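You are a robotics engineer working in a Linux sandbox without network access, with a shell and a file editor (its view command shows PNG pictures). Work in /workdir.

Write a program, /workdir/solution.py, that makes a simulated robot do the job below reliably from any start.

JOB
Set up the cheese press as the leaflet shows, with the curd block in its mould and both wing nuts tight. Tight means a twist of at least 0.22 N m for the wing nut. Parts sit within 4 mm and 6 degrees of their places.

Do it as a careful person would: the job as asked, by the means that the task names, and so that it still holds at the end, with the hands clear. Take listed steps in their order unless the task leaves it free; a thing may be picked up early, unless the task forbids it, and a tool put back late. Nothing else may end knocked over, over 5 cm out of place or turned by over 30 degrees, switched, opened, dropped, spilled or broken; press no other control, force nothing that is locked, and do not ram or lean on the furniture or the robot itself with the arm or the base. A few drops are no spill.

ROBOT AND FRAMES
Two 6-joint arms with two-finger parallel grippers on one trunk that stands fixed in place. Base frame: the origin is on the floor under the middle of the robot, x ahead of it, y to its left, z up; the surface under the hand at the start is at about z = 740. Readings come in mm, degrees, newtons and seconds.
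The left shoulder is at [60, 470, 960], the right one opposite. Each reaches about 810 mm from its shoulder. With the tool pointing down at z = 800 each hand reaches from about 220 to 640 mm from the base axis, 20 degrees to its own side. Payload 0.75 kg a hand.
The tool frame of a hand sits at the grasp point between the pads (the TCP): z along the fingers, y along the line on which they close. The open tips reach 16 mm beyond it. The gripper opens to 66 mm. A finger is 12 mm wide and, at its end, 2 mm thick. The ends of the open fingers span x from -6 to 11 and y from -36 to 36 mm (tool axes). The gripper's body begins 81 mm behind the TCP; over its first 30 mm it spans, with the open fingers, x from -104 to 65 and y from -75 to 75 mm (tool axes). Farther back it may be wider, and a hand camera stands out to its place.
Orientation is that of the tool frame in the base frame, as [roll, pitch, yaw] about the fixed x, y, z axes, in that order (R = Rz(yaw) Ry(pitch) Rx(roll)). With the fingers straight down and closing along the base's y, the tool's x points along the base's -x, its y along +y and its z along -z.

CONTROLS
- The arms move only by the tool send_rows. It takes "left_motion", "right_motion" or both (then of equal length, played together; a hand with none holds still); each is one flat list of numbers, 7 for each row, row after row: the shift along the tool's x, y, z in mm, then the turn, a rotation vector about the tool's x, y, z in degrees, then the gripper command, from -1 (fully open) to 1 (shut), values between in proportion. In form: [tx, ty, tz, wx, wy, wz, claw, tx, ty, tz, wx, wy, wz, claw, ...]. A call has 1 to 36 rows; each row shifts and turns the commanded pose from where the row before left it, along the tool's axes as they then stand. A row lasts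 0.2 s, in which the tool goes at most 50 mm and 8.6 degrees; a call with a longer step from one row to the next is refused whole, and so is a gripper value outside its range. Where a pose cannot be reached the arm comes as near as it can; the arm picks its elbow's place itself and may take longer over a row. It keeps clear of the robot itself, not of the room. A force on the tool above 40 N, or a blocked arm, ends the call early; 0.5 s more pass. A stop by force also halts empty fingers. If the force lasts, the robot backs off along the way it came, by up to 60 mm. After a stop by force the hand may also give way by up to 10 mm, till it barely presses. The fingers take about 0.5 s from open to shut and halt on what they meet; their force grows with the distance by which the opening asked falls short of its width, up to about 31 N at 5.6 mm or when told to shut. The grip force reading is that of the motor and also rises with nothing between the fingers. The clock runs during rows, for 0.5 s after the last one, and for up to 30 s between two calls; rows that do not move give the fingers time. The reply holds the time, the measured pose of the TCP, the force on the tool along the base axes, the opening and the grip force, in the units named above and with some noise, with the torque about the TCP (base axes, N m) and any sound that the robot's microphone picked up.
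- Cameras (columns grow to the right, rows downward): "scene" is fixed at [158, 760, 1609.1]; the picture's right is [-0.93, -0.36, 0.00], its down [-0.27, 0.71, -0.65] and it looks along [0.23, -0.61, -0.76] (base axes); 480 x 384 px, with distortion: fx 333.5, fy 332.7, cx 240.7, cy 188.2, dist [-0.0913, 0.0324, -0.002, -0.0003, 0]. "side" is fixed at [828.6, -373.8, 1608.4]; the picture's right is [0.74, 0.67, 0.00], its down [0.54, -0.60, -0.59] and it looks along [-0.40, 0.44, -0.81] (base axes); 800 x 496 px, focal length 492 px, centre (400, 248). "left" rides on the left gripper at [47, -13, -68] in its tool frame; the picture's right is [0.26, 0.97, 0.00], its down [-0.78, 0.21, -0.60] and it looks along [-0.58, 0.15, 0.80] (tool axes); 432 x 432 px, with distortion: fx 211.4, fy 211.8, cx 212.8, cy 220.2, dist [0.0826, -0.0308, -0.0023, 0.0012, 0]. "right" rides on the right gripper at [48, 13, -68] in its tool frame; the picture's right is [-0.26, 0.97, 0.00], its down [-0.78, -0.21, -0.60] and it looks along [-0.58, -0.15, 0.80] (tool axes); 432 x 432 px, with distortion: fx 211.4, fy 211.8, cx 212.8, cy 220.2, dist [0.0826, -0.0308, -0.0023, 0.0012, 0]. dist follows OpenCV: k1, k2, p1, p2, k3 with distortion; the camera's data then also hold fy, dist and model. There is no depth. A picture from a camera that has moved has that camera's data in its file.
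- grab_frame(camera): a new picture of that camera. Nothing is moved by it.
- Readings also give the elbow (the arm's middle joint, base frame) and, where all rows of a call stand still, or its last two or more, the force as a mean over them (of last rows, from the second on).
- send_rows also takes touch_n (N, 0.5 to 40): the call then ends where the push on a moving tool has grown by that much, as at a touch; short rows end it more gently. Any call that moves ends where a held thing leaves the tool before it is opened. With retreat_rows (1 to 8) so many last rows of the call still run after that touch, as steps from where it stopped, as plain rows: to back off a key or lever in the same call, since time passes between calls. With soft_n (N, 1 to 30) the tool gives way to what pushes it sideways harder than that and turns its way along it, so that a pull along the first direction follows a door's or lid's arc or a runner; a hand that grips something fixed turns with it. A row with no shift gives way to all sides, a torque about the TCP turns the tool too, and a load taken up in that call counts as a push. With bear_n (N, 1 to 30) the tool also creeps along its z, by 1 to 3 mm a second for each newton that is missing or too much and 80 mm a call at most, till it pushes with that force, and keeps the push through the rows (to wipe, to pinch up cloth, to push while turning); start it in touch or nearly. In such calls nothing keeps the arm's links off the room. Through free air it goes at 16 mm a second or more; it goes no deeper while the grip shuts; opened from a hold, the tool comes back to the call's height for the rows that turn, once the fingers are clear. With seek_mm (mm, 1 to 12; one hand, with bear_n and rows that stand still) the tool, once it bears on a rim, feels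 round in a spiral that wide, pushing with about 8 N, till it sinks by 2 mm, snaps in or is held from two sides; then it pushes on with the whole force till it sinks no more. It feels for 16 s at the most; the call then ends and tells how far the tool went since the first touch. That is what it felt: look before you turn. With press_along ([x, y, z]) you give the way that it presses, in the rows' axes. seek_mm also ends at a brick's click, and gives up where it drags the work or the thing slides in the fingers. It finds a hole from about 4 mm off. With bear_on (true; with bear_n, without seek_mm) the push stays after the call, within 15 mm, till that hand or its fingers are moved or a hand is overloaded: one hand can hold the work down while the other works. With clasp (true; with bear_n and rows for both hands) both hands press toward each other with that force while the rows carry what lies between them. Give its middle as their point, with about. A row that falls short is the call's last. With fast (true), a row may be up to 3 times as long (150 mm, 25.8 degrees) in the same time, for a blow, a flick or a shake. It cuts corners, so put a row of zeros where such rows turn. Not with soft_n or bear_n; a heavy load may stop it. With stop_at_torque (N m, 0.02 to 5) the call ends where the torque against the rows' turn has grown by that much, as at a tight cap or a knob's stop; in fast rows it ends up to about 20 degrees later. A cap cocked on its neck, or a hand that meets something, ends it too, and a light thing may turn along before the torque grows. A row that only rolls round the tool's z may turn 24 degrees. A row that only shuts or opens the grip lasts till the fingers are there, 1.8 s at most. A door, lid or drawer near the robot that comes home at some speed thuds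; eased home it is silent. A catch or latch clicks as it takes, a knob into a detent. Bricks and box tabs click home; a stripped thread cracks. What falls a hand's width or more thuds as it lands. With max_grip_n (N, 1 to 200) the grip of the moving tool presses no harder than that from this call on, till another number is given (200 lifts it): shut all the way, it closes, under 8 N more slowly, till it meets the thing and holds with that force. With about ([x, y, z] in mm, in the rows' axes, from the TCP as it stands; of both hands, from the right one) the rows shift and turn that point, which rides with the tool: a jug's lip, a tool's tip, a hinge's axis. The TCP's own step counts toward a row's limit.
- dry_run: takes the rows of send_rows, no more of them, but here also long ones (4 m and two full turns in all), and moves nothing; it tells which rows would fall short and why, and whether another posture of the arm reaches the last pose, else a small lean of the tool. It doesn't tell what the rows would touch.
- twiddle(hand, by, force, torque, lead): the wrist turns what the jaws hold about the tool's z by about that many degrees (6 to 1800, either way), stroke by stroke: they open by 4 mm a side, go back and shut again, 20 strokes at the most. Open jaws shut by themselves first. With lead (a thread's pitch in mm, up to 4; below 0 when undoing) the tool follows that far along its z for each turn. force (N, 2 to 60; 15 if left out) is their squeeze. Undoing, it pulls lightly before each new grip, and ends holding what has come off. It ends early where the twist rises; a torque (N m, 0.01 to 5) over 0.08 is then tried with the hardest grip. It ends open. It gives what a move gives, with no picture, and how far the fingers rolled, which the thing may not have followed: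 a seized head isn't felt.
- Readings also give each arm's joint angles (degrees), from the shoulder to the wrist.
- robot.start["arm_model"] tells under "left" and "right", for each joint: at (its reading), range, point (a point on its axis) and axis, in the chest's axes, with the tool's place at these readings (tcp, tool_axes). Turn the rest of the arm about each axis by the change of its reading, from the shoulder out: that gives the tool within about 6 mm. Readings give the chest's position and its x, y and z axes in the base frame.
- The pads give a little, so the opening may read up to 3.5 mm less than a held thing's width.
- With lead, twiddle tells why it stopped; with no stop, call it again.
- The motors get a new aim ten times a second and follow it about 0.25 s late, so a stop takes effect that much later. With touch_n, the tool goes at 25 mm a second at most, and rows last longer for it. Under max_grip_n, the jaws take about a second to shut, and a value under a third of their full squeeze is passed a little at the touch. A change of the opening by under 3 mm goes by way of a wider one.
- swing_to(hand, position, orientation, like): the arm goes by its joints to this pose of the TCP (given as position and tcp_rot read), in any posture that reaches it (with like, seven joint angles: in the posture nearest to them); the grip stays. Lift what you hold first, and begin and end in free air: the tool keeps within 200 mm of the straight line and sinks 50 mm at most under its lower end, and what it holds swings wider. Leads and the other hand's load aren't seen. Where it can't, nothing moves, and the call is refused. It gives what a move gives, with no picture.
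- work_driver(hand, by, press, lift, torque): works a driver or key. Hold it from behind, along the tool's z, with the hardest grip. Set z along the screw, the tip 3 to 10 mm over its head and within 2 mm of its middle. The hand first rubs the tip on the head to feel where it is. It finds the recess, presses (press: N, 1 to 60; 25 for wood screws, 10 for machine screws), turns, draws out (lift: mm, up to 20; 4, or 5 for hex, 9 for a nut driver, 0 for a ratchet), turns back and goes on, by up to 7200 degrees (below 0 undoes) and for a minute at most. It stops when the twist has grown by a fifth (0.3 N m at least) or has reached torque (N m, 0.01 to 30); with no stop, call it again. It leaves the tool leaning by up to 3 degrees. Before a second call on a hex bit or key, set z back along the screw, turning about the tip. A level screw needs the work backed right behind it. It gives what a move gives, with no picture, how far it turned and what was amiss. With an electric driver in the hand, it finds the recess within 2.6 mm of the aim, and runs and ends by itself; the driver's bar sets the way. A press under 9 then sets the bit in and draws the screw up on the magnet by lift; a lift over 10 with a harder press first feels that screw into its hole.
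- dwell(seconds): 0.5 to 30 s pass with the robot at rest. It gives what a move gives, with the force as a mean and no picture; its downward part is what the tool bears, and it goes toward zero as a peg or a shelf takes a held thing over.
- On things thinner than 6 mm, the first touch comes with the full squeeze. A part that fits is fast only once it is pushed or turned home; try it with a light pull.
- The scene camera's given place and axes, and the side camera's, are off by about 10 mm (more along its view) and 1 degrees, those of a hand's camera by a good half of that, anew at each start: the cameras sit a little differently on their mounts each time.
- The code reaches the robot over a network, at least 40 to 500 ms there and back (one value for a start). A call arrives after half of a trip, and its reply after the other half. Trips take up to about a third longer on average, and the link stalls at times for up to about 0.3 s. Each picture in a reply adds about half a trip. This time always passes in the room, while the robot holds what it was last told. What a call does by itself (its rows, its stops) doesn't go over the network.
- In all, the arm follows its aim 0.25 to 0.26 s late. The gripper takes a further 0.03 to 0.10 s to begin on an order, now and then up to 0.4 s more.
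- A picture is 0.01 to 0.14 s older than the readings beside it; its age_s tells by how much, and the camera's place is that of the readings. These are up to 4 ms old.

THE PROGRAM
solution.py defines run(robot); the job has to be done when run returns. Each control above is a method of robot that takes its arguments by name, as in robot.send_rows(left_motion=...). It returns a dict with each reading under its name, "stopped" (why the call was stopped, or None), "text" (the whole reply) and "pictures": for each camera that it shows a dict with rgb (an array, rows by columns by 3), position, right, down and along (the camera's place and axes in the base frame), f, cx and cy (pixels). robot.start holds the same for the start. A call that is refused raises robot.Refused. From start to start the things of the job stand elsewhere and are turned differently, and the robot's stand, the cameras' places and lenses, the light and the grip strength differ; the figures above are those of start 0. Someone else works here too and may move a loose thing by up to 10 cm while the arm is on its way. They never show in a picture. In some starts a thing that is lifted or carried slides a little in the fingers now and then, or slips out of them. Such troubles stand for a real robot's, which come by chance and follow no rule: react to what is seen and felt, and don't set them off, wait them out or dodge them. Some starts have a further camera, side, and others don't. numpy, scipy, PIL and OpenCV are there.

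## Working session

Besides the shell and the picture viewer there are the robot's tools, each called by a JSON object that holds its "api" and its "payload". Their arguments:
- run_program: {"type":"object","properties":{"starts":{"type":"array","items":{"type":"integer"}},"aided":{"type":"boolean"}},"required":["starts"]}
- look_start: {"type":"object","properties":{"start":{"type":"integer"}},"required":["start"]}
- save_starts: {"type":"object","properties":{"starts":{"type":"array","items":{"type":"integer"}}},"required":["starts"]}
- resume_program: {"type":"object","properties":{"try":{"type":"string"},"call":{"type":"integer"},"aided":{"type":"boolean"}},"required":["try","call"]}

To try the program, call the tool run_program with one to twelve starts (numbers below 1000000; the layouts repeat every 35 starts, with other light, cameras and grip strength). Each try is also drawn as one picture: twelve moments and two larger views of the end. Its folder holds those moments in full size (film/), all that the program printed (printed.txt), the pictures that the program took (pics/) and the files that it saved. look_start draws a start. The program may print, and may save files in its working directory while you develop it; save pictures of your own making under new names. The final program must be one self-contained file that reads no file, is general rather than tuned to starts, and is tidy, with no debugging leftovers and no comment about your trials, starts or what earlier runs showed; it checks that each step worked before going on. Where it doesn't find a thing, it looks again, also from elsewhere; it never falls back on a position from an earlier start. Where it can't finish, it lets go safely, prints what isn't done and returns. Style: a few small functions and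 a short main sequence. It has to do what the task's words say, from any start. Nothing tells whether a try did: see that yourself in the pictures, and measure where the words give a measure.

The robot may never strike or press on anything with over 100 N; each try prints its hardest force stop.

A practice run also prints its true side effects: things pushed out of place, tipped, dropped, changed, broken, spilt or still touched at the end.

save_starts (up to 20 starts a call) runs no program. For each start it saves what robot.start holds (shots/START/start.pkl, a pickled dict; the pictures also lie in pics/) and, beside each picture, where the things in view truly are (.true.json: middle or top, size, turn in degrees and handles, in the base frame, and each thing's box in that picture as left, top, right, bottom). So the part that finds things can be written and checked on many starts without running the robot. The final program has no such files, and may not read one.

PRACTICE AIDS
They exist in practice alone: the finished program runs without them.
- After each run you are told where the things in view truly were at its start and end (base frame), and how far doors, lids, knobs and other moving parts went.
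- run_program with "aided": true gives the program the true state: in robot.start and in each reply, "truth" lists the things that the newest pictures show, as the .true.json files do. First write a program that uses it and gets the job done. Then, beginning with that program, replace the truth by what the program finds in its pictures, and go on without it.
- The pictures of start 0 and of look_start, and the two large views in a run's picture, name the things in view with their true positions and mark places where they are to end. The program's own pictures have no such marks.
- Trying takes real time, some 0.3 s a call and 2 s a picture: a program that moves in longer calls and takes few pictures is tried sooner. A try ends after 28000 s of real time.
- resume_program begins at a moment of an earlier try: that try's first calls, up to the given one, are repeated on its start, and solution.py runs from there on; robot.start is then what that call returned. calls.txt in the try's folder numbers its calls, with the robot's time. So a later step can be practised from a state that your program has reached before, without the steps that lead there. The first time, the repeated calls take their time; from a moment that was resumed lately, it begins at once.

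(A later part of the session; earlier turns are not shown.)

View /workdir/runs/042_start148/film.png

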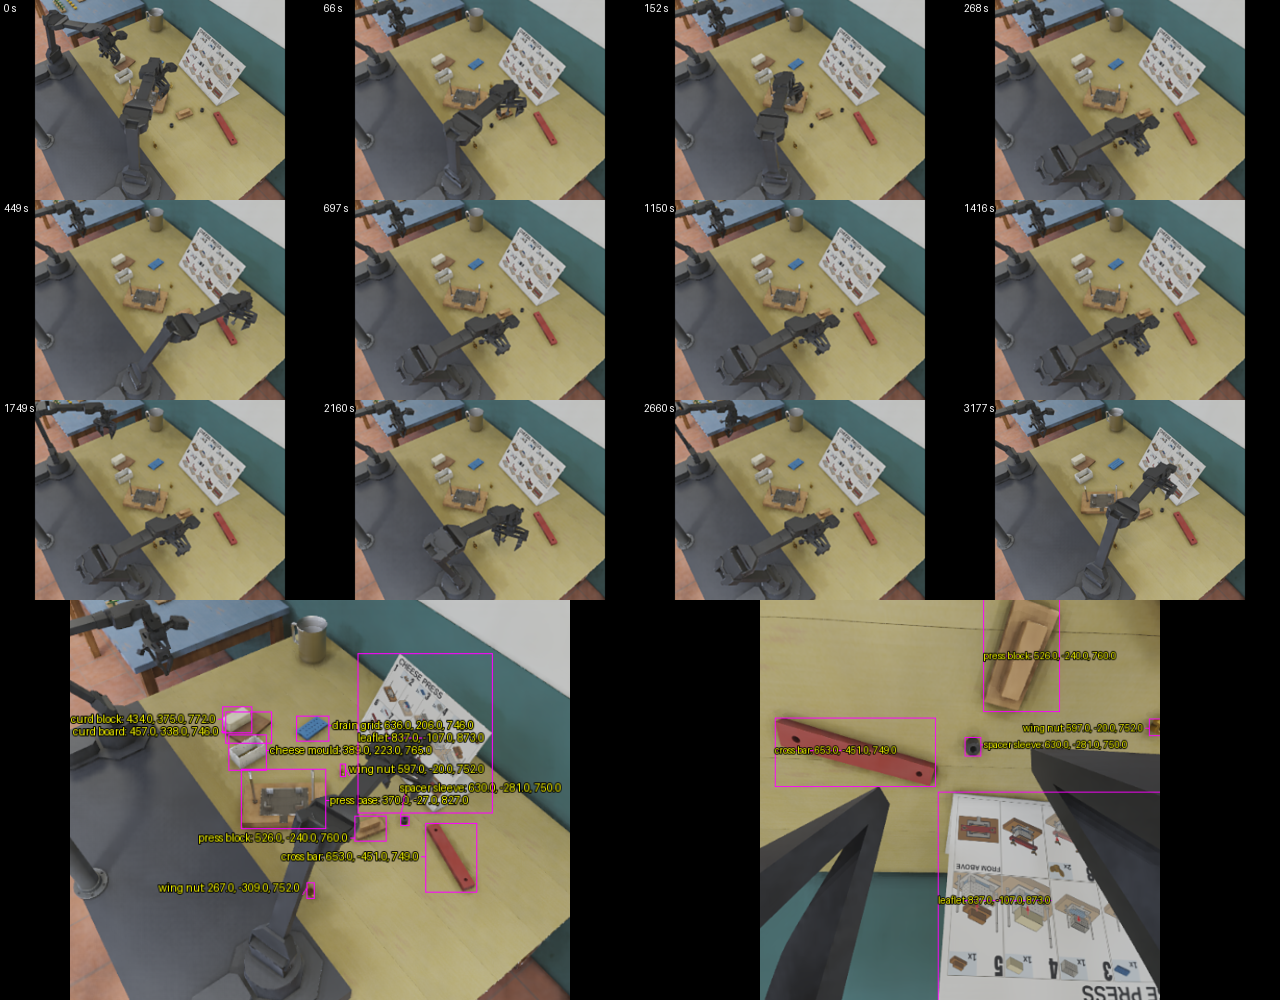

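```bash
cd /workdir; ls runs | tail -12; wc -l src/*; head -c 5000 runs/042_start148/trace.txt
```

```text
041_start119
041_start120
041_start125
041_start128
042_start129
042_start130
042_start132
042_start133
042_start135
042_start140
042_start148
042_start155
   86 src/a_geometry.py
  118 src/b_shapes.py
  205 src/c_view.py
  246 src/d_arm.py
  156 src/e_hunt.py
  120 src/e_scene.py
  228 src/f_plan.py
  598 src/g_work.py
 1757 total
   0  persist survey
   0   survey
   2    aligned True [0.0 0.1 0.0 0.1 0.1 0.0] [0.0 -0.8 -0.6 0.0 0.0 0.0]
   5    aligned True [0.0 0.1 0.0 0.1 -0.0 0.0] [0.0 -0.8 -0.6 0.0 0.0 0.0]
  30    relocate block(560,-300,740|0 t0)
  36     hunt [32, 34, 36] 0.09(662,-450,782|75 t65) 0.07(665,-428,786|79 t65) 0.02(615,-475,807|-131 t31)
  42     hunt [38, 40, 42] 0.10(617,-487,780|-105 t0) 0.05(642,-487,786|86 t65) 0.05(649,-468,786|-99 t65)
  48     hunt [44, 46, 48] 0.10(669,-478,783|-104 t65) 0.06(667,-464,785|-103 t65) -0.04(560,-295,740|-2 t0)
  54     hunt [50, 52, 54] 0.08(659,-463,785|74 t65) 0.08(617,-512,780|-106 t0) 0.05(666,-436,793|76 t42)
  60     hunt [56, 58, 60] 0.09(682,-421,786|77 t65) 0.03(560,-299,740|1 t0) 0.02(681,-418,791|70 t59)
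  66     hunt [62, 64, 66] 0.05(660,-360,793|-107 t0) 0.05(537,-206,764|170 t90) 0.04(536,-206,764|170 t90)
  72     hunt [68, 70, 72] 0.03(560,-297,740|0 t0) 0.01(575,-430,767|-106 t65) -0.00(336,9,914|118 t90)
  78     hunt [74, 76, 78] 0.09(627,-418,780|75 t0) 0.08(623,-434,780|74 t0) 0.07(624,-418,780|73 t0)
  84     hunt [80, 82, 84] 0.14(624,-458,779|76 t41) 0.14(622,-439,785|81 t41) 0.13(622,-494,780|-105 t0)
  90     hunt [86, 88, 90] 0.04(561,-298,740|1 t0) 0.02(538,-223,764|-11 t90) 0.02(551,-226,764|168 t90)
  97     hunt [93, 95, 97] 0.29(529,-232,740|-9 t0) 0.19(345,82,793|41 t0) 0.18(533,-209,764|-10 t90)
 104     hunt [93, 95, 97, 100, 102, 104] 0.16(344,82,794|41 t0) 0.14(334,71,782|-139 t0) 0.11(344,82,794|40 t0)
 111     hunt [107, 109, 111] 0.22(432,29,799|131 t65) 0.22(432,31,800|-48 t65) 0.18(432,30,799|131 t64)
 117     hunt [107, 109, 111, 113, 115, 117] 0.28(527,-236,740|-6 t0) 0.28(528,-237,740|174 t0) 0.17(533,-216,764|170 t90)
 123     hunt [119, 121, 123] 0.41(531,-236,740|-8 t0) 0.35(321,89,819|39 t17) 0.09(320,103,806|41 t90)
 130     hunt [119, 121, 123, 126, 128, 130] 0.29(315,86,820|41 t24) 0.29(319,90,821|40 t24) 0.18(531,-237,740|-11 t0)
 137     hunt [133, 135, 137] 0.19(436,348,791|6 t65) 0.18(437,348,790|6 t67) 0.17(437,348,790|7 t66)
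 143     hunt [139, 141, 143] 0.17(497,364,740|108 t0) 0.13(482,335,740|17 t0) 0.13(483,335,751|-163 t0)
 149     hunt [145, 147, 149] 0.31(530,-233,740|171 t0) 0.27(419,332,793|-173 t0) 0.22(426,331,780|-172 t0)
 156     hunt [145, 147, 149, 152, 154, 156] 0.22(418,332,793|-173 t0) 0.17(417,335,794|-173 t8) 0.16(425,331,780|-172 t0)
 163     hunt [159, 161, 163] 0.22(431,323,800|-72 t60) 0.10(438,325,740|-162 t0) 0.09(434,317,787|108 t60)
 169     hunt [165, 167, 169] 0.17(497,364,740|107 t0) 0.11(503,327,781|18 t65) 0.11(503,327,780|-162 t65)
 175     hunt [171, 173, 175] 0.15(430,318,800|23 t54) 0.09(434,319,795|20 t65) 0.07(457,320,792|37 t54)
 175     at block(315,86,820|41 t24) [320.1 79.7 801.9] {((526.0, -240.0, 760.0), -12.0, 0)}
 175    relocate sleeve(560,-300,740|0 t0)
 182     hunt [178, 180, 182] 0.12(460,-80,797|-152 t23) 0.10(420,-258,760|29 t0) 0.04(461,-77,799|-151 t0)
 188     hunt [184, 186, 188] 0.33(639,-276,760|131 t0) 0.30(649,-275,750|-89 t90) 0.13(457,-77,794|-54 t35)
 194     hunt [184, 186, 188, 190, 192, 194] 0.20(455,-81,798|-131 t22) 0.17(456,-79,796|-104 t16) 0.16(639,-276,760|18 t0)
 200     hunt [196, 198, 200] 0.13(634,-280,760|-179 t0) 0.12(634,-280,760|75 t0) 0.09(637,-271,750|143 t90)
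 206     hunt [202, 204, 206] 0.26(647,-264,760|179 t0) 0.23(654,-259,750|129 t90) 0.08(731,-787,750|57 t90)
 212     hunt [202, 204, 206, 208, 210, 212] 0.12(631,-281,760|151 t0) 0.11(638,-274,750|-45 t90) 0.08(648,-264,760|178 t0)
 218     hunt [214, 216, 218] 0.05(632,-278,740|-137 t0) 0.04(627,-282,760|179 t0) 0.03(629,-269,750|-171 t90)
 224     hunt [220, 222, 224] 0.37(634,-276,740|-148 t0) 0.29(643,-280,750|66 t90) 0.29(420,-258,760|56 t0)
 230     hunt [220, 222, 224, 226, 228, 230] 0.24(420,-258,760|53 t0) 0.13(643,-282,750|64 t90) 0.12(386,29,803|146 t0)
 236     hunt [232, 234, 236] 0.26(419,-261,760|50 t0) 0.17(423,-62,786|-73 t90) 0.14(637,-270,750|150 t90)
 242     hunt [232, 234, 236, 238, 240, 242] 0.19(638,-267,750|170 t90) 0.19(647,-279,750|-102 t90) 0.19(636,-277,740|-148 t0)
 248     hunt [244, 246, 248] 0.43(642,-272,740|78 t0) 0.43(651,-271,750|-87 t90) 0.36(448,-189,740|-160 t0)
 254     hunt [244, 246, 248, 250, 252, 254] 0.31(448,-189,740|-160 t0) 0.21(643,-273,760|-144 t0) 0.19(640,-271,740|78 t0)
 260     hunt [256, 258, 260] 0.04(497,-793,750|2 t90) 0.04(560,-300,740|0 t0) -0.00(439,-82,896|132 t90)
 266     hunt [262, 264, 266] 0.58(445,-192,740|-159 t0) 0.42(634,-272,740|1 t0) 0.27(436,-191,770|-13 t6)
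 272     hunt [262, 264, 266, 268, 270, 272] 0.29(445,-196,740|-129 t0) 0.27(446,-196,760|-13 t0) 0.25(635,-271,740|1 t0)
 279     hunt [275, 277, 279] 0.50(629,-265,750|-161 t90) 0.41(633,-276,740|118 t0) 0.28(349,22,816|123 t27)
 286     hunt [275, 277, 279, 282, 284, 286] 0.26(349,23,817|123 t27) 0.22(632,-282,740|128 t0) 0.21(632,-282,740|117 t0)
 293     hunt [289, 291, 293] 0.30(628,-260,750|10 t90) 0.30(626,-258,750|-164 t90) 0.28(629,-264,7
```

```bash
cd /workdir; cat src/a_geometry.py src/b_shapes.py src/c_view.py
```

```text
"""Sets up the cheese press: grid, mould, curd, press block, cross bar, sleeves and wing nuts."""
import math
from collections import namedtuple
from contextlib import suppress
from functools import lru_cache
from itertools import islice, permutations, product, takewhile

import cv2
import numpy as np
from numpy.linalg import inv, norm
from scipy.spatial import ConvexHull
from scipy.spatial.transform import Rotation

TABLE = 740.0


# ---------------------------------------------------------------- poses (4 x 4, mm and degrees)

def shift(x=0.0, y=0.0, z=0.0):
    pose = np.eye(4)
    pose[:3, 3] = x, y, z
    return pose


def turn(axis, angle):
    i, j = {"x": (1, 2), "y": (2, 0), "z": (0, 1)}[axis]
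    pose = np.eye(4)
    pose[i, i] = pose[j, j] = math.cos(math.radians(angle))
    pose[j, i] = math.sin(math.radians(angle))
    pose[i, j] = -pose[j, i]
    return pose


def frame(position, axes):
    pose = shift(*position)
    pose[:3, :3] = axes
    return pose


def twist(step):
    """The pose given by a shift and a rotation vector."""
    return frame(step[:3], cv2.Rodrigues(np.radians(step[3:]))[0])


def untwist(pose):
    return np.r_[pose[:3, 3], Rotation.from_matrix(pose[:3, :3]).as_rotvec(degrees=True)]


def apply(pose, points):
    return np.asarray(points) @ pose[:3, :3].T + pose[:3, 3]


def flat(x, y, yaw, z=TABLE):
    return shift(x, y, z) @ turn("z", yaw)


def upright(pose):
    return flat(*pose[:2, 3], heading(pose[:, 0]), pose[2, 3])


def heading(vector):
    return math.degrees(math.atan2(vector[1], vector[0]))


def tilt(axis):
    """Degrees between an axis and the vertical."""
    return math.degrees(math.atan2(norm(axis[:2]), axis[2]))


def line(start, end, pace=40.0):
    """Poses from `start` straight to `end`, at most `pace` mm apart."""
    change = untwist(inv(start) @ end)
    count = math.ceil(max(norm(change[:3]) / pace, norm(change[3:]) / 7, 0.01))
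    return [start @ twist(change * (i + 1) / count) for i in range(count)]


def righting(tool, angle):
    """The turn by an angle that brings the fingers nearer to pointing down."""
    axis = np.cross(tool[:3, 2], (0, 0, -1))
    return twist(np.r_[0, 0, 0, axis * angle / (norm(axis) + 1e-9)])


def downward(lean=0.0):
    """Tool axes for fingers that point down, and by `lean` along x."""
    return turn("y", 180 - lean)


# ---------------------------------------------------------------- shapes

def prism(outline, low, high):
    return np.array([(x, y, z) for x, y in outline for z in (low, high)], float)


def box(length, width, low, high, x=0.0, y=0.0):
    return prism([(x + a * length / 2, y + b * width / 2) for a in (1, -1) for b in (1, -1)], low, high)


def slab(profile, thickness):
    return np.array([(x, y, z) for x, z in profile for y in (thickness / 2, -thickness / 2)], float)


def ring(diameter, z, x=0.0, y=0.0, sides=16):
    angles = np.arange(sides) * 2 * np.pi / sides
    return np.c_[x + diameter / 2 * np.cos(angles), y + diameter / 2 * np.sin(angles), np.full(sides, z)]


def cylinder(diameter, low, high, x=0.0, sides=16):
    return prism(ring(diameter, 0, x, 0, sides)[:, :2], low, high)


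def mirrored(solid, *signs):
    return [np.array(solid, float) * (a, b, 1) for a, b in signs]


class Shape:
    """Convex solids, sampled along their edges and along closed lines drawn on their tops."""

    def __init__(self, solids, lines=(), step=2.0):
        hulls = [ConvexHull(solid) for solid in solids]
        planes = [np.unique(hull.equations.round(6), axis=0) for hull in hulls]
        self.planes = np.array([np.resize(p, (max(map(len, planes)), 4)) for p in planes])
        self.solids = solids
        self.corners = np.vstack(solids)
        self.radius, self.middle = norm(self.corners, axis=1).max(), np.array((0, 0, self.corners[:, 2].max() / 2))
        whole = ConvexHull(self.corners)
        self.faces, self.areas = whole.equations[:, :3], norm(np.cross(*np.diff(whole.points[whole.simplices], axis=1).transpose(1, 0, 2)), axis=1)
        edges = [(a, b, (0, 0, 1), (0, 0, -1)) for line in lines for a, b in zip(line, np.roll(line, 1, 0))]
        for hull in hulls:
            normals = hull.equations[:, :3]
            edges += [(*hull.points[np.intersect1d(face, hull.simplices[j])], normals[i], normals[j])
                      for i, face in enumerate(hull.simplices) for j in hull.neighbors[i]
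                      if j > i and normals[i] @ normals[j] < 0.9999]
        samples = []
        for a, b, left, right in edges:
            count = max(1, round(norm(b - a) / step))
            samples += [(a + (b - a) * (i + 0.5) / count, (b - a) / norm(b - a), left, right) for i in range(count)]
        self.points, self.tangents, self.left, self.right = np.array(samples, float).transpose(1, 0, 2)
        _, sparse = np.unique((self.points / 7).round(), axis=0, return_index=True)
        self.probes = np.r_[self.points[sparse], self.corners]

    def keep(self, chosen):
        self.points, self.tangents, self.left, self.right = (
            values[chosen] for values in (self.points, self.tangents, self.left, self.right))

    def heights(self, points):
        """How far each point lies outside each plane of each solid."""
        return self.planes[..., :3] @ np.transpose(points) + self.planes[..., 3:]

    def distances(self, points):
        return self.heights(points).max(1).min(0)

    def hides(self, points, eye, margin=-0.15):
        far, near = self.heights(points) - margin, self.heights([eye]) - margin
        crossing = far / np.where(far == near, 1e-9, far - near)
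        entered, left = np.where(far > 0, crossing, 0).max(1), np.where(near > 0, crossing, 1).min(1)
        return (~((far > 0) & (near > 0)).any(1) & (entered < left)).any(0)

    def outline(self, eye):
        """Indices of the edge points that show from `eye`."""
        left, right = [((eye - self.points) * side).sum(1) > 0 for side in (self.left, self.right)]
        sharp = (self.left * self.right).sum(1) < 0.8
        index = np.flatnonzero((left ^ right) | (left & right & sharp))
        return index[~self.hides(self.points[index], eye)]


ENDS, SIDES = ((1, 1), (-1, 1)), ((1, 1), (1, -1))
CORNERS = ((1, 1), (1, -1), (-1, 1), (-1, -1))
ROD, ROD_TOP = 88.0, 175.0
GUIDE = ((0, 33.5), (3.7, 33.5), (3.7, 51.8), (0.7, 56.8), (0, 56.8))
WING = ((8, 2.7), (20.6, 9.3), (23, 17.3), (19.9, 23.4), (12.4, 21.4), (8, 12.5))
SHAPES = {
    "base": Shape([box(247.6, 147.8, 3.6, 32), box(143.7, 103.3, 32, 34.3)]
                  + mirrored(cylinder(7.8, 32, ROD_TOP, ROD), *ENDS)
                  + mirrored(cylinder(14.7, 32, 38.8, ROD, 6), *ENDS)
                  + mirrored([(x, 34.4 - d, z) for d, z in GUIDE for x in (34, 57)], *CORNERS)
                  + mirrored([(57 - d, y, z) for d, z in GUIDE for y in (15.8, 34.4)], *CORNERS), step=3),
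    "grid": Shape([box(104, 58, 0, 12)], [ring(4.8, 12, 13.4 * i, 17.1 * j, 6) for i in range(-3, 4) for j in (-1, 0, 1)]),
    "mould": Shape(mirrored(box(104, 3.3, 0, 50, 0, 27.35), *SIDES) + mirrored(box(3.3, 51.4, 0, 50, 50.35), *ENDS)),
    "curd": Shape([np.r_[box(90, 44, 0, 40), box(92, 44, 1, 39), box(90, 46, 1, 39)]]),
    "block": Shape([box(94, 48, 0, 12.6), box(62.6, 22.1, 12.6, 40)]),
    "bar": Shape([box(220, 36, 0, 18)], [ring(10, 18, ROD), ring(10, 18, -ROD)]),
    "sleeve": Shape([cylinder(21.1, 0, 20, sides=24)], [ring(9.5, 20)], step=1.5),
    "nut": Shape([apply(turn("z", 11.25), cylinder(18, 0, 11.4))] + mirrored(slab(WING, 4), *ENDS), [ring(8.4, 11.4)], step=1.5),
    "board": Shape([box(140, 90, 0, 12)], step=3),
    "leaflet": Shape([[(x, y + d, z) for x in (210, -210) for y, z in ((-96, 2), (39, 265)) for d in (0, 2)]], step=8),
}
STUDS = {"sleeve": Shape([cylinder(7.8, 145, ROD_TOP)], step=1.5),
         "nut": Shape([cylinder(7.8, 165, ROD_TOP), cylinder(21.1, 145, 165, sides=24)], step=1.5)}
FINGER = ((-0.8, 0, 14.5), (8.8, 0, 14.5), (-0.8, 2.5, 14.5), (8.8, 2.5, 14.5),
          (-34.6, 9.2, -81), (-34.6, 42, -81), (28.5, 42.4, -81), (20, 9.2, -81))


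def fingers(width):
    return mirrored(np.add(FINGER, (0, width / 2 - 0.5, 0)), *SIDES)


@lru_cache(None)
def hand(width):
    """The fingers at an opening, with the gripper's rail, the wrist, the block on one side and the camera on the other."""
    knuckle = [(x, y + width / 2, -42) for x in (-27, 27) for y in (4, 22)]
    return Shape([np.r_[finger, wide] for finger, wide in zip(fingers(width), mirrored(knuckle, *SIDES))]
                 + [box(58, 150, -105, -76, -4), box(76, 70, -240, -105)]
                 + [slab(((-100, -90), (-108, -118), (-64, -137), (-35, -128), (-35, -110), (-72, -90)), 48),
                    slab(((25, -80), (54, -69), (65, -82), (51, -94), (25, -90)), 50)], step=5)

# ---------------------------------------------------------------- pictures

def camera_pose(picture):
    axes = np.c_[picture["right"], picture["down"], picture["along"]]
    return frame(picture["position"], Rotation.from_matrix(axes).as_matrix())


def sample(image, pixels):
    return cv2.remap(image, pixels.astype(np.float32), None, cv2.INTER_LINEAR, borderMode=cv2.BORDER_REPLICATE)


class View:
    """A hand camera's picture. `pose` is where the camera truly was; `blind` covers the fingers and the rim."""

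    def __init__(self, picture):
        self.rgb = picture["rgb"]
        self.pose = np.eye(4)
        self.focal = np.array([picture["f"], picture.get("fy", picture["f"])])
        self.centre = np.array([picture["cx"], picture["cy"]])
        self.dist = np.array(picture.get("dist", np.zeros(5)), float)
        gain = max(150 / (np.percentile(self.rgb[..., 1], 80) + 1), 1)
        self.smooth = cv2.GaussianBlur((self.rgb * gain).astype(np.float32), (0, 0), 0.7)
        red, green, blue = (self.smooth / 130).transpose(2, 0, 1)
        self.features = np.dstack([(red + green + blue) * 0.23, (red - green) * 2.5, (red + green - 2 * blue) * 0.75])
        self.blind = np.zeros(red.shape, np.float32)
        self.tints = None

    def rays(self, pixels):
        matrix = np.r_[np.c_[np.diag(self.focal), self.centre], [[0, 0, 1]]]
        ideal = cv2.undistortPoints(np.array(pixels, float).reshape(-1, 1, 2), matrix, self.dist)[:, 0]
        return np.c_[ideal, np.ones(len(ideal))] @ self.pose[:3, :3].T

    def ground(self, pixels, z):
        rays = self.rays(pixels)
        return self.pose[:3, 3] + rays * (z - self.pose[2, 3]) / np.minimum(rays[:, 2:], -0.05)

    def project(self, points):
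        local = apply(inv(self.pose), points)
        x, y = [local[..., i] / np.maximum(local[..., 2], 1) for i in (0, 1)]
        k1, k2, p1, p2, k3 = self.dist
        r = np.minimum(x * x + y * y, 3)
        gain = 1 + r * (k1 + r * (k2 + r * k3))
        return np.stack([x * gain + 2 * p1 * x * y + p2 * (r + 2 * x * x),
                         y * gain + 2 * p2 * x * y + p1 * (r + 2 * y * y)], -1) * self.focal + self.centre

    def cover(self, shape, pose):
        """Marks what the shape hides, and the picture's rim, as blind."""
        rows, columns = self.blind.shape
        grid = np.mgrid[:rows:2, :columns:2][::-1].reshape(2, -1).T + 0.5
        eye = self.pose[:3, 3]
        hidden = shape.hides(apply(inv(pose), eye + 300 * self.rays(grid)), apply(inv(pose), eye), 1.0)
        self.blind = cv2.resize(hidden.reshape(-1, (columns + 1) // 2).astype(np.float32), (columns, rows))
        self.blind[:2] = self.blind[-2:] = self.blind[:, :2] = self.blind[:, -2:] = 1

    def outline(self, shape, pose, others=()):
        """Visible edge points of a shape, their pixels and normals, and the share of the outline that they make up."""
        eye = self.pose[:3, 3]
        index = shape.outline(apply(inv(pose), eye))
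        points = apply(pose, shape.points[index])
        pixels = self.project(points)
        along = self.project(points + 0.1 * shape.tangents[index] @ pose[:3, :3].T) - pixels
        normals = along[:, ::-1] * (1, -1) / (norm(along, axis=1, keepdims=True) + 1e-9)
        seen = sample(self.blind, np.r_[pixels, [self.centre]][None])[0, :-1] < 0.1
        for other, place in others:
            seen &= ~other.hides(apply(inv(place), points), apply(inv(place), eye), 0.3)
        return shape.points[index[seen]], pixels[seen], normals[seen], seen.sum() / max(len(seen), 1)

    def edges(self, pixels, normals, span):
        """Offset and weight of the likeliest edge along each normal."""
        offsets = np.arange(-span - 1, span + 1.01, 0.5)
        line = pixels[:, None] + offsets[:, None] * normals[:, None]
        colours = cv2.remap(self.features, line.astype(np.float32), None, cv2.INTER_CUBIC, borderMode=cv2.BORDER_REPLICATE)
        slope = norm(colours[:, 2:] - colours[:, :-2], axis=2)
        before, here, after, offsets = slope[:, :-2], slope[:, 1:-1], slope[:, 2:], offsets[2:-2]
        peaks = (here >= after) & (here > before) & (sample(self.blind, line)[:, 2:-2] < 0.1)
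        score = peaks * np.sqrt(here) * np.exp(-(offsets / span) ** 2)
        best = np.arange(len(score)), score.argmax(1)
        a, b, c = before[best], here[best], after[best]
        fine = 0.25 * np.clip((a - c) / np.minimum(a - 2 * b + c, -1e-6), -1, 1)
        return offsets[best[1]] + fine, np.clip(b / 0.12, 0, 1) ** 2 * peaks[best]

    def fit(self, shape, pose, spread, others=(), prior=None, spans=(6, 4, 3, 2, 2)):
        """Pulls a pose onto the picture's edges, within `spread` (mm and degrees, own axes) of the prior."""
        prior = pose if prior is None else prior
        stiffness = np.diag(np.array(spread, float) ** -2)
        for span in spans:
            points, pixels, normals, share = self.outline(shape, pose, others)
            if len(points) < 12:
                return Sighting(pose, 0.0, 0.0, stiffness * 0)
            offsets, weights = self.edges(pixels, normals, span)
            goals = pixels + offsets[:, None] * normals
            nudged = np.array([points] + [apply(twist(step), points) for step in np.eye(6) * 0.01])
            for _ in range(3):
                errors = ((goals - self.project(apply(pose, nudged))) * normals).sum(2)
                slopes = (errors[0] - errors[1:]) * 100
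                weighted = slopes * weights / (1 + (4 * errors[0] / span) ** 2) / (span / 2) ** 2
                information = weighted @ slopes.T
                pull = weighted @ errors[0] - stiffness @ untwist(inv(prior) @ pose)
                pose = pose @ twist(np.linalg.solve(information + stiffness, pull))
        return Sighting(pose, np.mean(weights * (abs(errors[0]) < 1)), share, information)

    def mask(self, kind):
        """Where the picture has the colours of this kind of part, judged against the table's colour."""
        if self.tints is None:
            red, green, blue = np.log(self.smooth + 8).transpose(2, 0, 1)
            tints = np.array([red - green, green - blue, green])
            table = (abs(tints[0] - 0.07) < 0.1) & (abs(tints[1] - 0.45) < 0.2) & (self.blind == 0)
            self.tints = tints - np.median(tints[:, table | ~table.any()], axis=1)[:, None, None]
        hits = np.any([colour(*self.tints) for colour in COLOURS[kind]], axis=0)
        return (hits & (self.blind == 0)).astype(np.uint8)

    def silhouette(self, shape, pose):
        image = np.zeros(self.blind.shape, np.uint8)
        for solid in shape.solids:
            pixels = np.clip(self.project(apply(pose, solid)), -2000, 2000)
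            cv2.fillConvexPoly(image, cv2.convexHull((pixels * 4).round().astype(np.int32)), 1, shift=2)
        return image

    def agreement(self, kind, pose, others=()):
        """The share of the part's silhouette that has its colour, less the share just around it."""
        clear, mask = self.blind == 0, self.mask(kind)
        inside = self.silhouette(SHAPES[kind], pose)
        around = cv2.dilate(inside, np.ones((9, 9))) > cv2.dilate(inside, np.ones((3, 3)))
        for other, place in others:
            clear &= (self.silhouette(other, place) == 0) | (inside & mask > 0)
        inside = cv2.erode(inside, np.ones((2, 2))) > 0
        return mask[inside & clear].sum() / ((inside & clear).sum() + 1) - mask[around & clear].sum() / ((around & clear).sum() + 1)

    def guesses(self, kind, z, taken, count):
        """Level poses at which the part best fills a patch of its colour, away from the `taken` pixels."""
        shape, mask = SHAPES[kind], self.mask(kind)
        grain = max(shape.radius / 20, 1.5)
        scale = self.focal[0] / (self.pose[2, 3] - z)
        pitch = max(round(grain * scale * 0.8), 2)
        patches = np.zeros_like(mask)
        for contour in cv2.findContours(mask & ~taken, cv2.RETR_EXTERNAL, cv2.CHAIN_APPROX_SIMPLE)[0]:
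            if 0.03 < cv2.contourArea(contour) / (shape.radius * scale) ** 2 < (12 if shape.radius < 40 else np.inf):
                cv2.fillConvexPoly(patches, cv2.convexHull(contour), 1)
        seeds = np.argwhere(patches[::pitch, ::pitch])[:, ::-1] * pitch
        usable = np.flatnonzero(shape.points[:, 2] < (32.1 if kind == "base" else np.inf))
        usable = usable[abs(shape.points[usable, :2]).max(1) > (73 if kind == "base" else 0)]
        index = usable[np.linspace(0, len(usable) - 1, 60).astype(int)]
        spots = self.ground(np.r_[seeds, [self.centre]], z + shape.points[index, 2].mean())[:-1] * (1, 1, 0) + (0, 0, z)
        spots = spots[(spots[:, 0] > 200) & (spots[:, 0] < 860) & (abs(spots[:, 1]) < 650)][:20000]
        if not len(spots):
            return []
        outward = shape.left[index] + shape.right[index]
        outward *= grain / (norm(outward, axis=1, keepdims=True) + 1e-9)
        probes = np.r_[shape.points[index] - 0.5 * outward, shape.points[index] + 1.5 * outward]
        signs = cv2.GaussianBlur((2.0 * mask - 1).astype(np.float32) * (1 - self.blind), (0, 0), pitch * 0.5)
        yaws = {"sleeve": [0], "leaflet": range(-120, -59, 4)}.get(kind, range(0, 180, 9))
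        scores = np.array([sample(signs, self.project(spots[:, None] + apply(turn("z", yaw), probes)))
                           @ np.repeat([1 / 60, -0.6 / 60], 60) for yaw in yaws])
        poses = []
        while len(poses) < count and scores.max() > 0.2:
            i, j = np.unravel_index(scores.argmax(), scores.shape)
            poses.append(shift(*spots[j]) @ turn("z", yaws[i]))
            scores[:, norm(spots - spots[j], axis=1) < max(shape.radius / 3, 18)] = 0
        return poses


def red(a, b, light):
    return a > 0.35


def blue(a, b, light):
    return (a < -0.17) & (b < -0.48)


def brass(a, b, light):
    return (b + 1.5 * a > 0.3) & (b > 0.08)


def wood(a, b, light):
    return (a - 0.15 * b > 0.07) & (a < 0.35) & (abs(b) < 0.22)


def white(a, b, light):
    return (b < -0.17) & (abs(a + 0.05) < 0.12) & (light > -0.55)


def grey(a, b, light):
    return (b + 0.3 * light < -0.3) & (abs(a + 0.05) < 0.15) & (light < -0.35)


COLOURS = {"leaflet": [white], "base": [wood, white], "bar": [red], "board": [wood], "mould": [white],
           "curd": [white], "grid": [blue], "block": [wood], "nut": [brass], "sleeve": [grey]}
Sighting = namedtuple("Sighting", "pose quality share information")


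def find_mount(picture, nominal, width):
    """The camera's true pose in the tool frame, from where the open fingers show."""
    view, tips = View(picture), Shape(fingers(width), step=1.5)
    view.pose, eye = nominal, nominal[:3, 3]
    points, pixels, normals, _ = view.outline(tips, np.eye(4))
    outward = [~tips.hides(eye + 300 * view.rays(pixels + side * normals), eye, 0) for side in (2, -2)]
    rim = (outward[0] ^ outward[1]) & (points[:, 2] > -24)
    points, normals = points[rim], (normals * np.where(outward[0], 2, -2)[:, None])[rim]
    moves = np.mgrid[-14:15, -14:15, -18:19:2].reshape(3, -1).T @ nominal[:3, :3].T
    light = cv2.GaussianBlur(np.log(view.smooth.max(2) + 20), (0, 0), 2)
    pixels = view.project(points + moves[:, None])
    move = moves[(sample(light, pixels + normals) - sample(light, pixels - normals)).mean(1).argmax()]
    tips.keep(np.isin(tips.points, points).all(1))
    return inv(view.fit(tips, shift(*move), (5, 5, 5, 0.1, 0.1, 0.1)).pose) @ nominal
```

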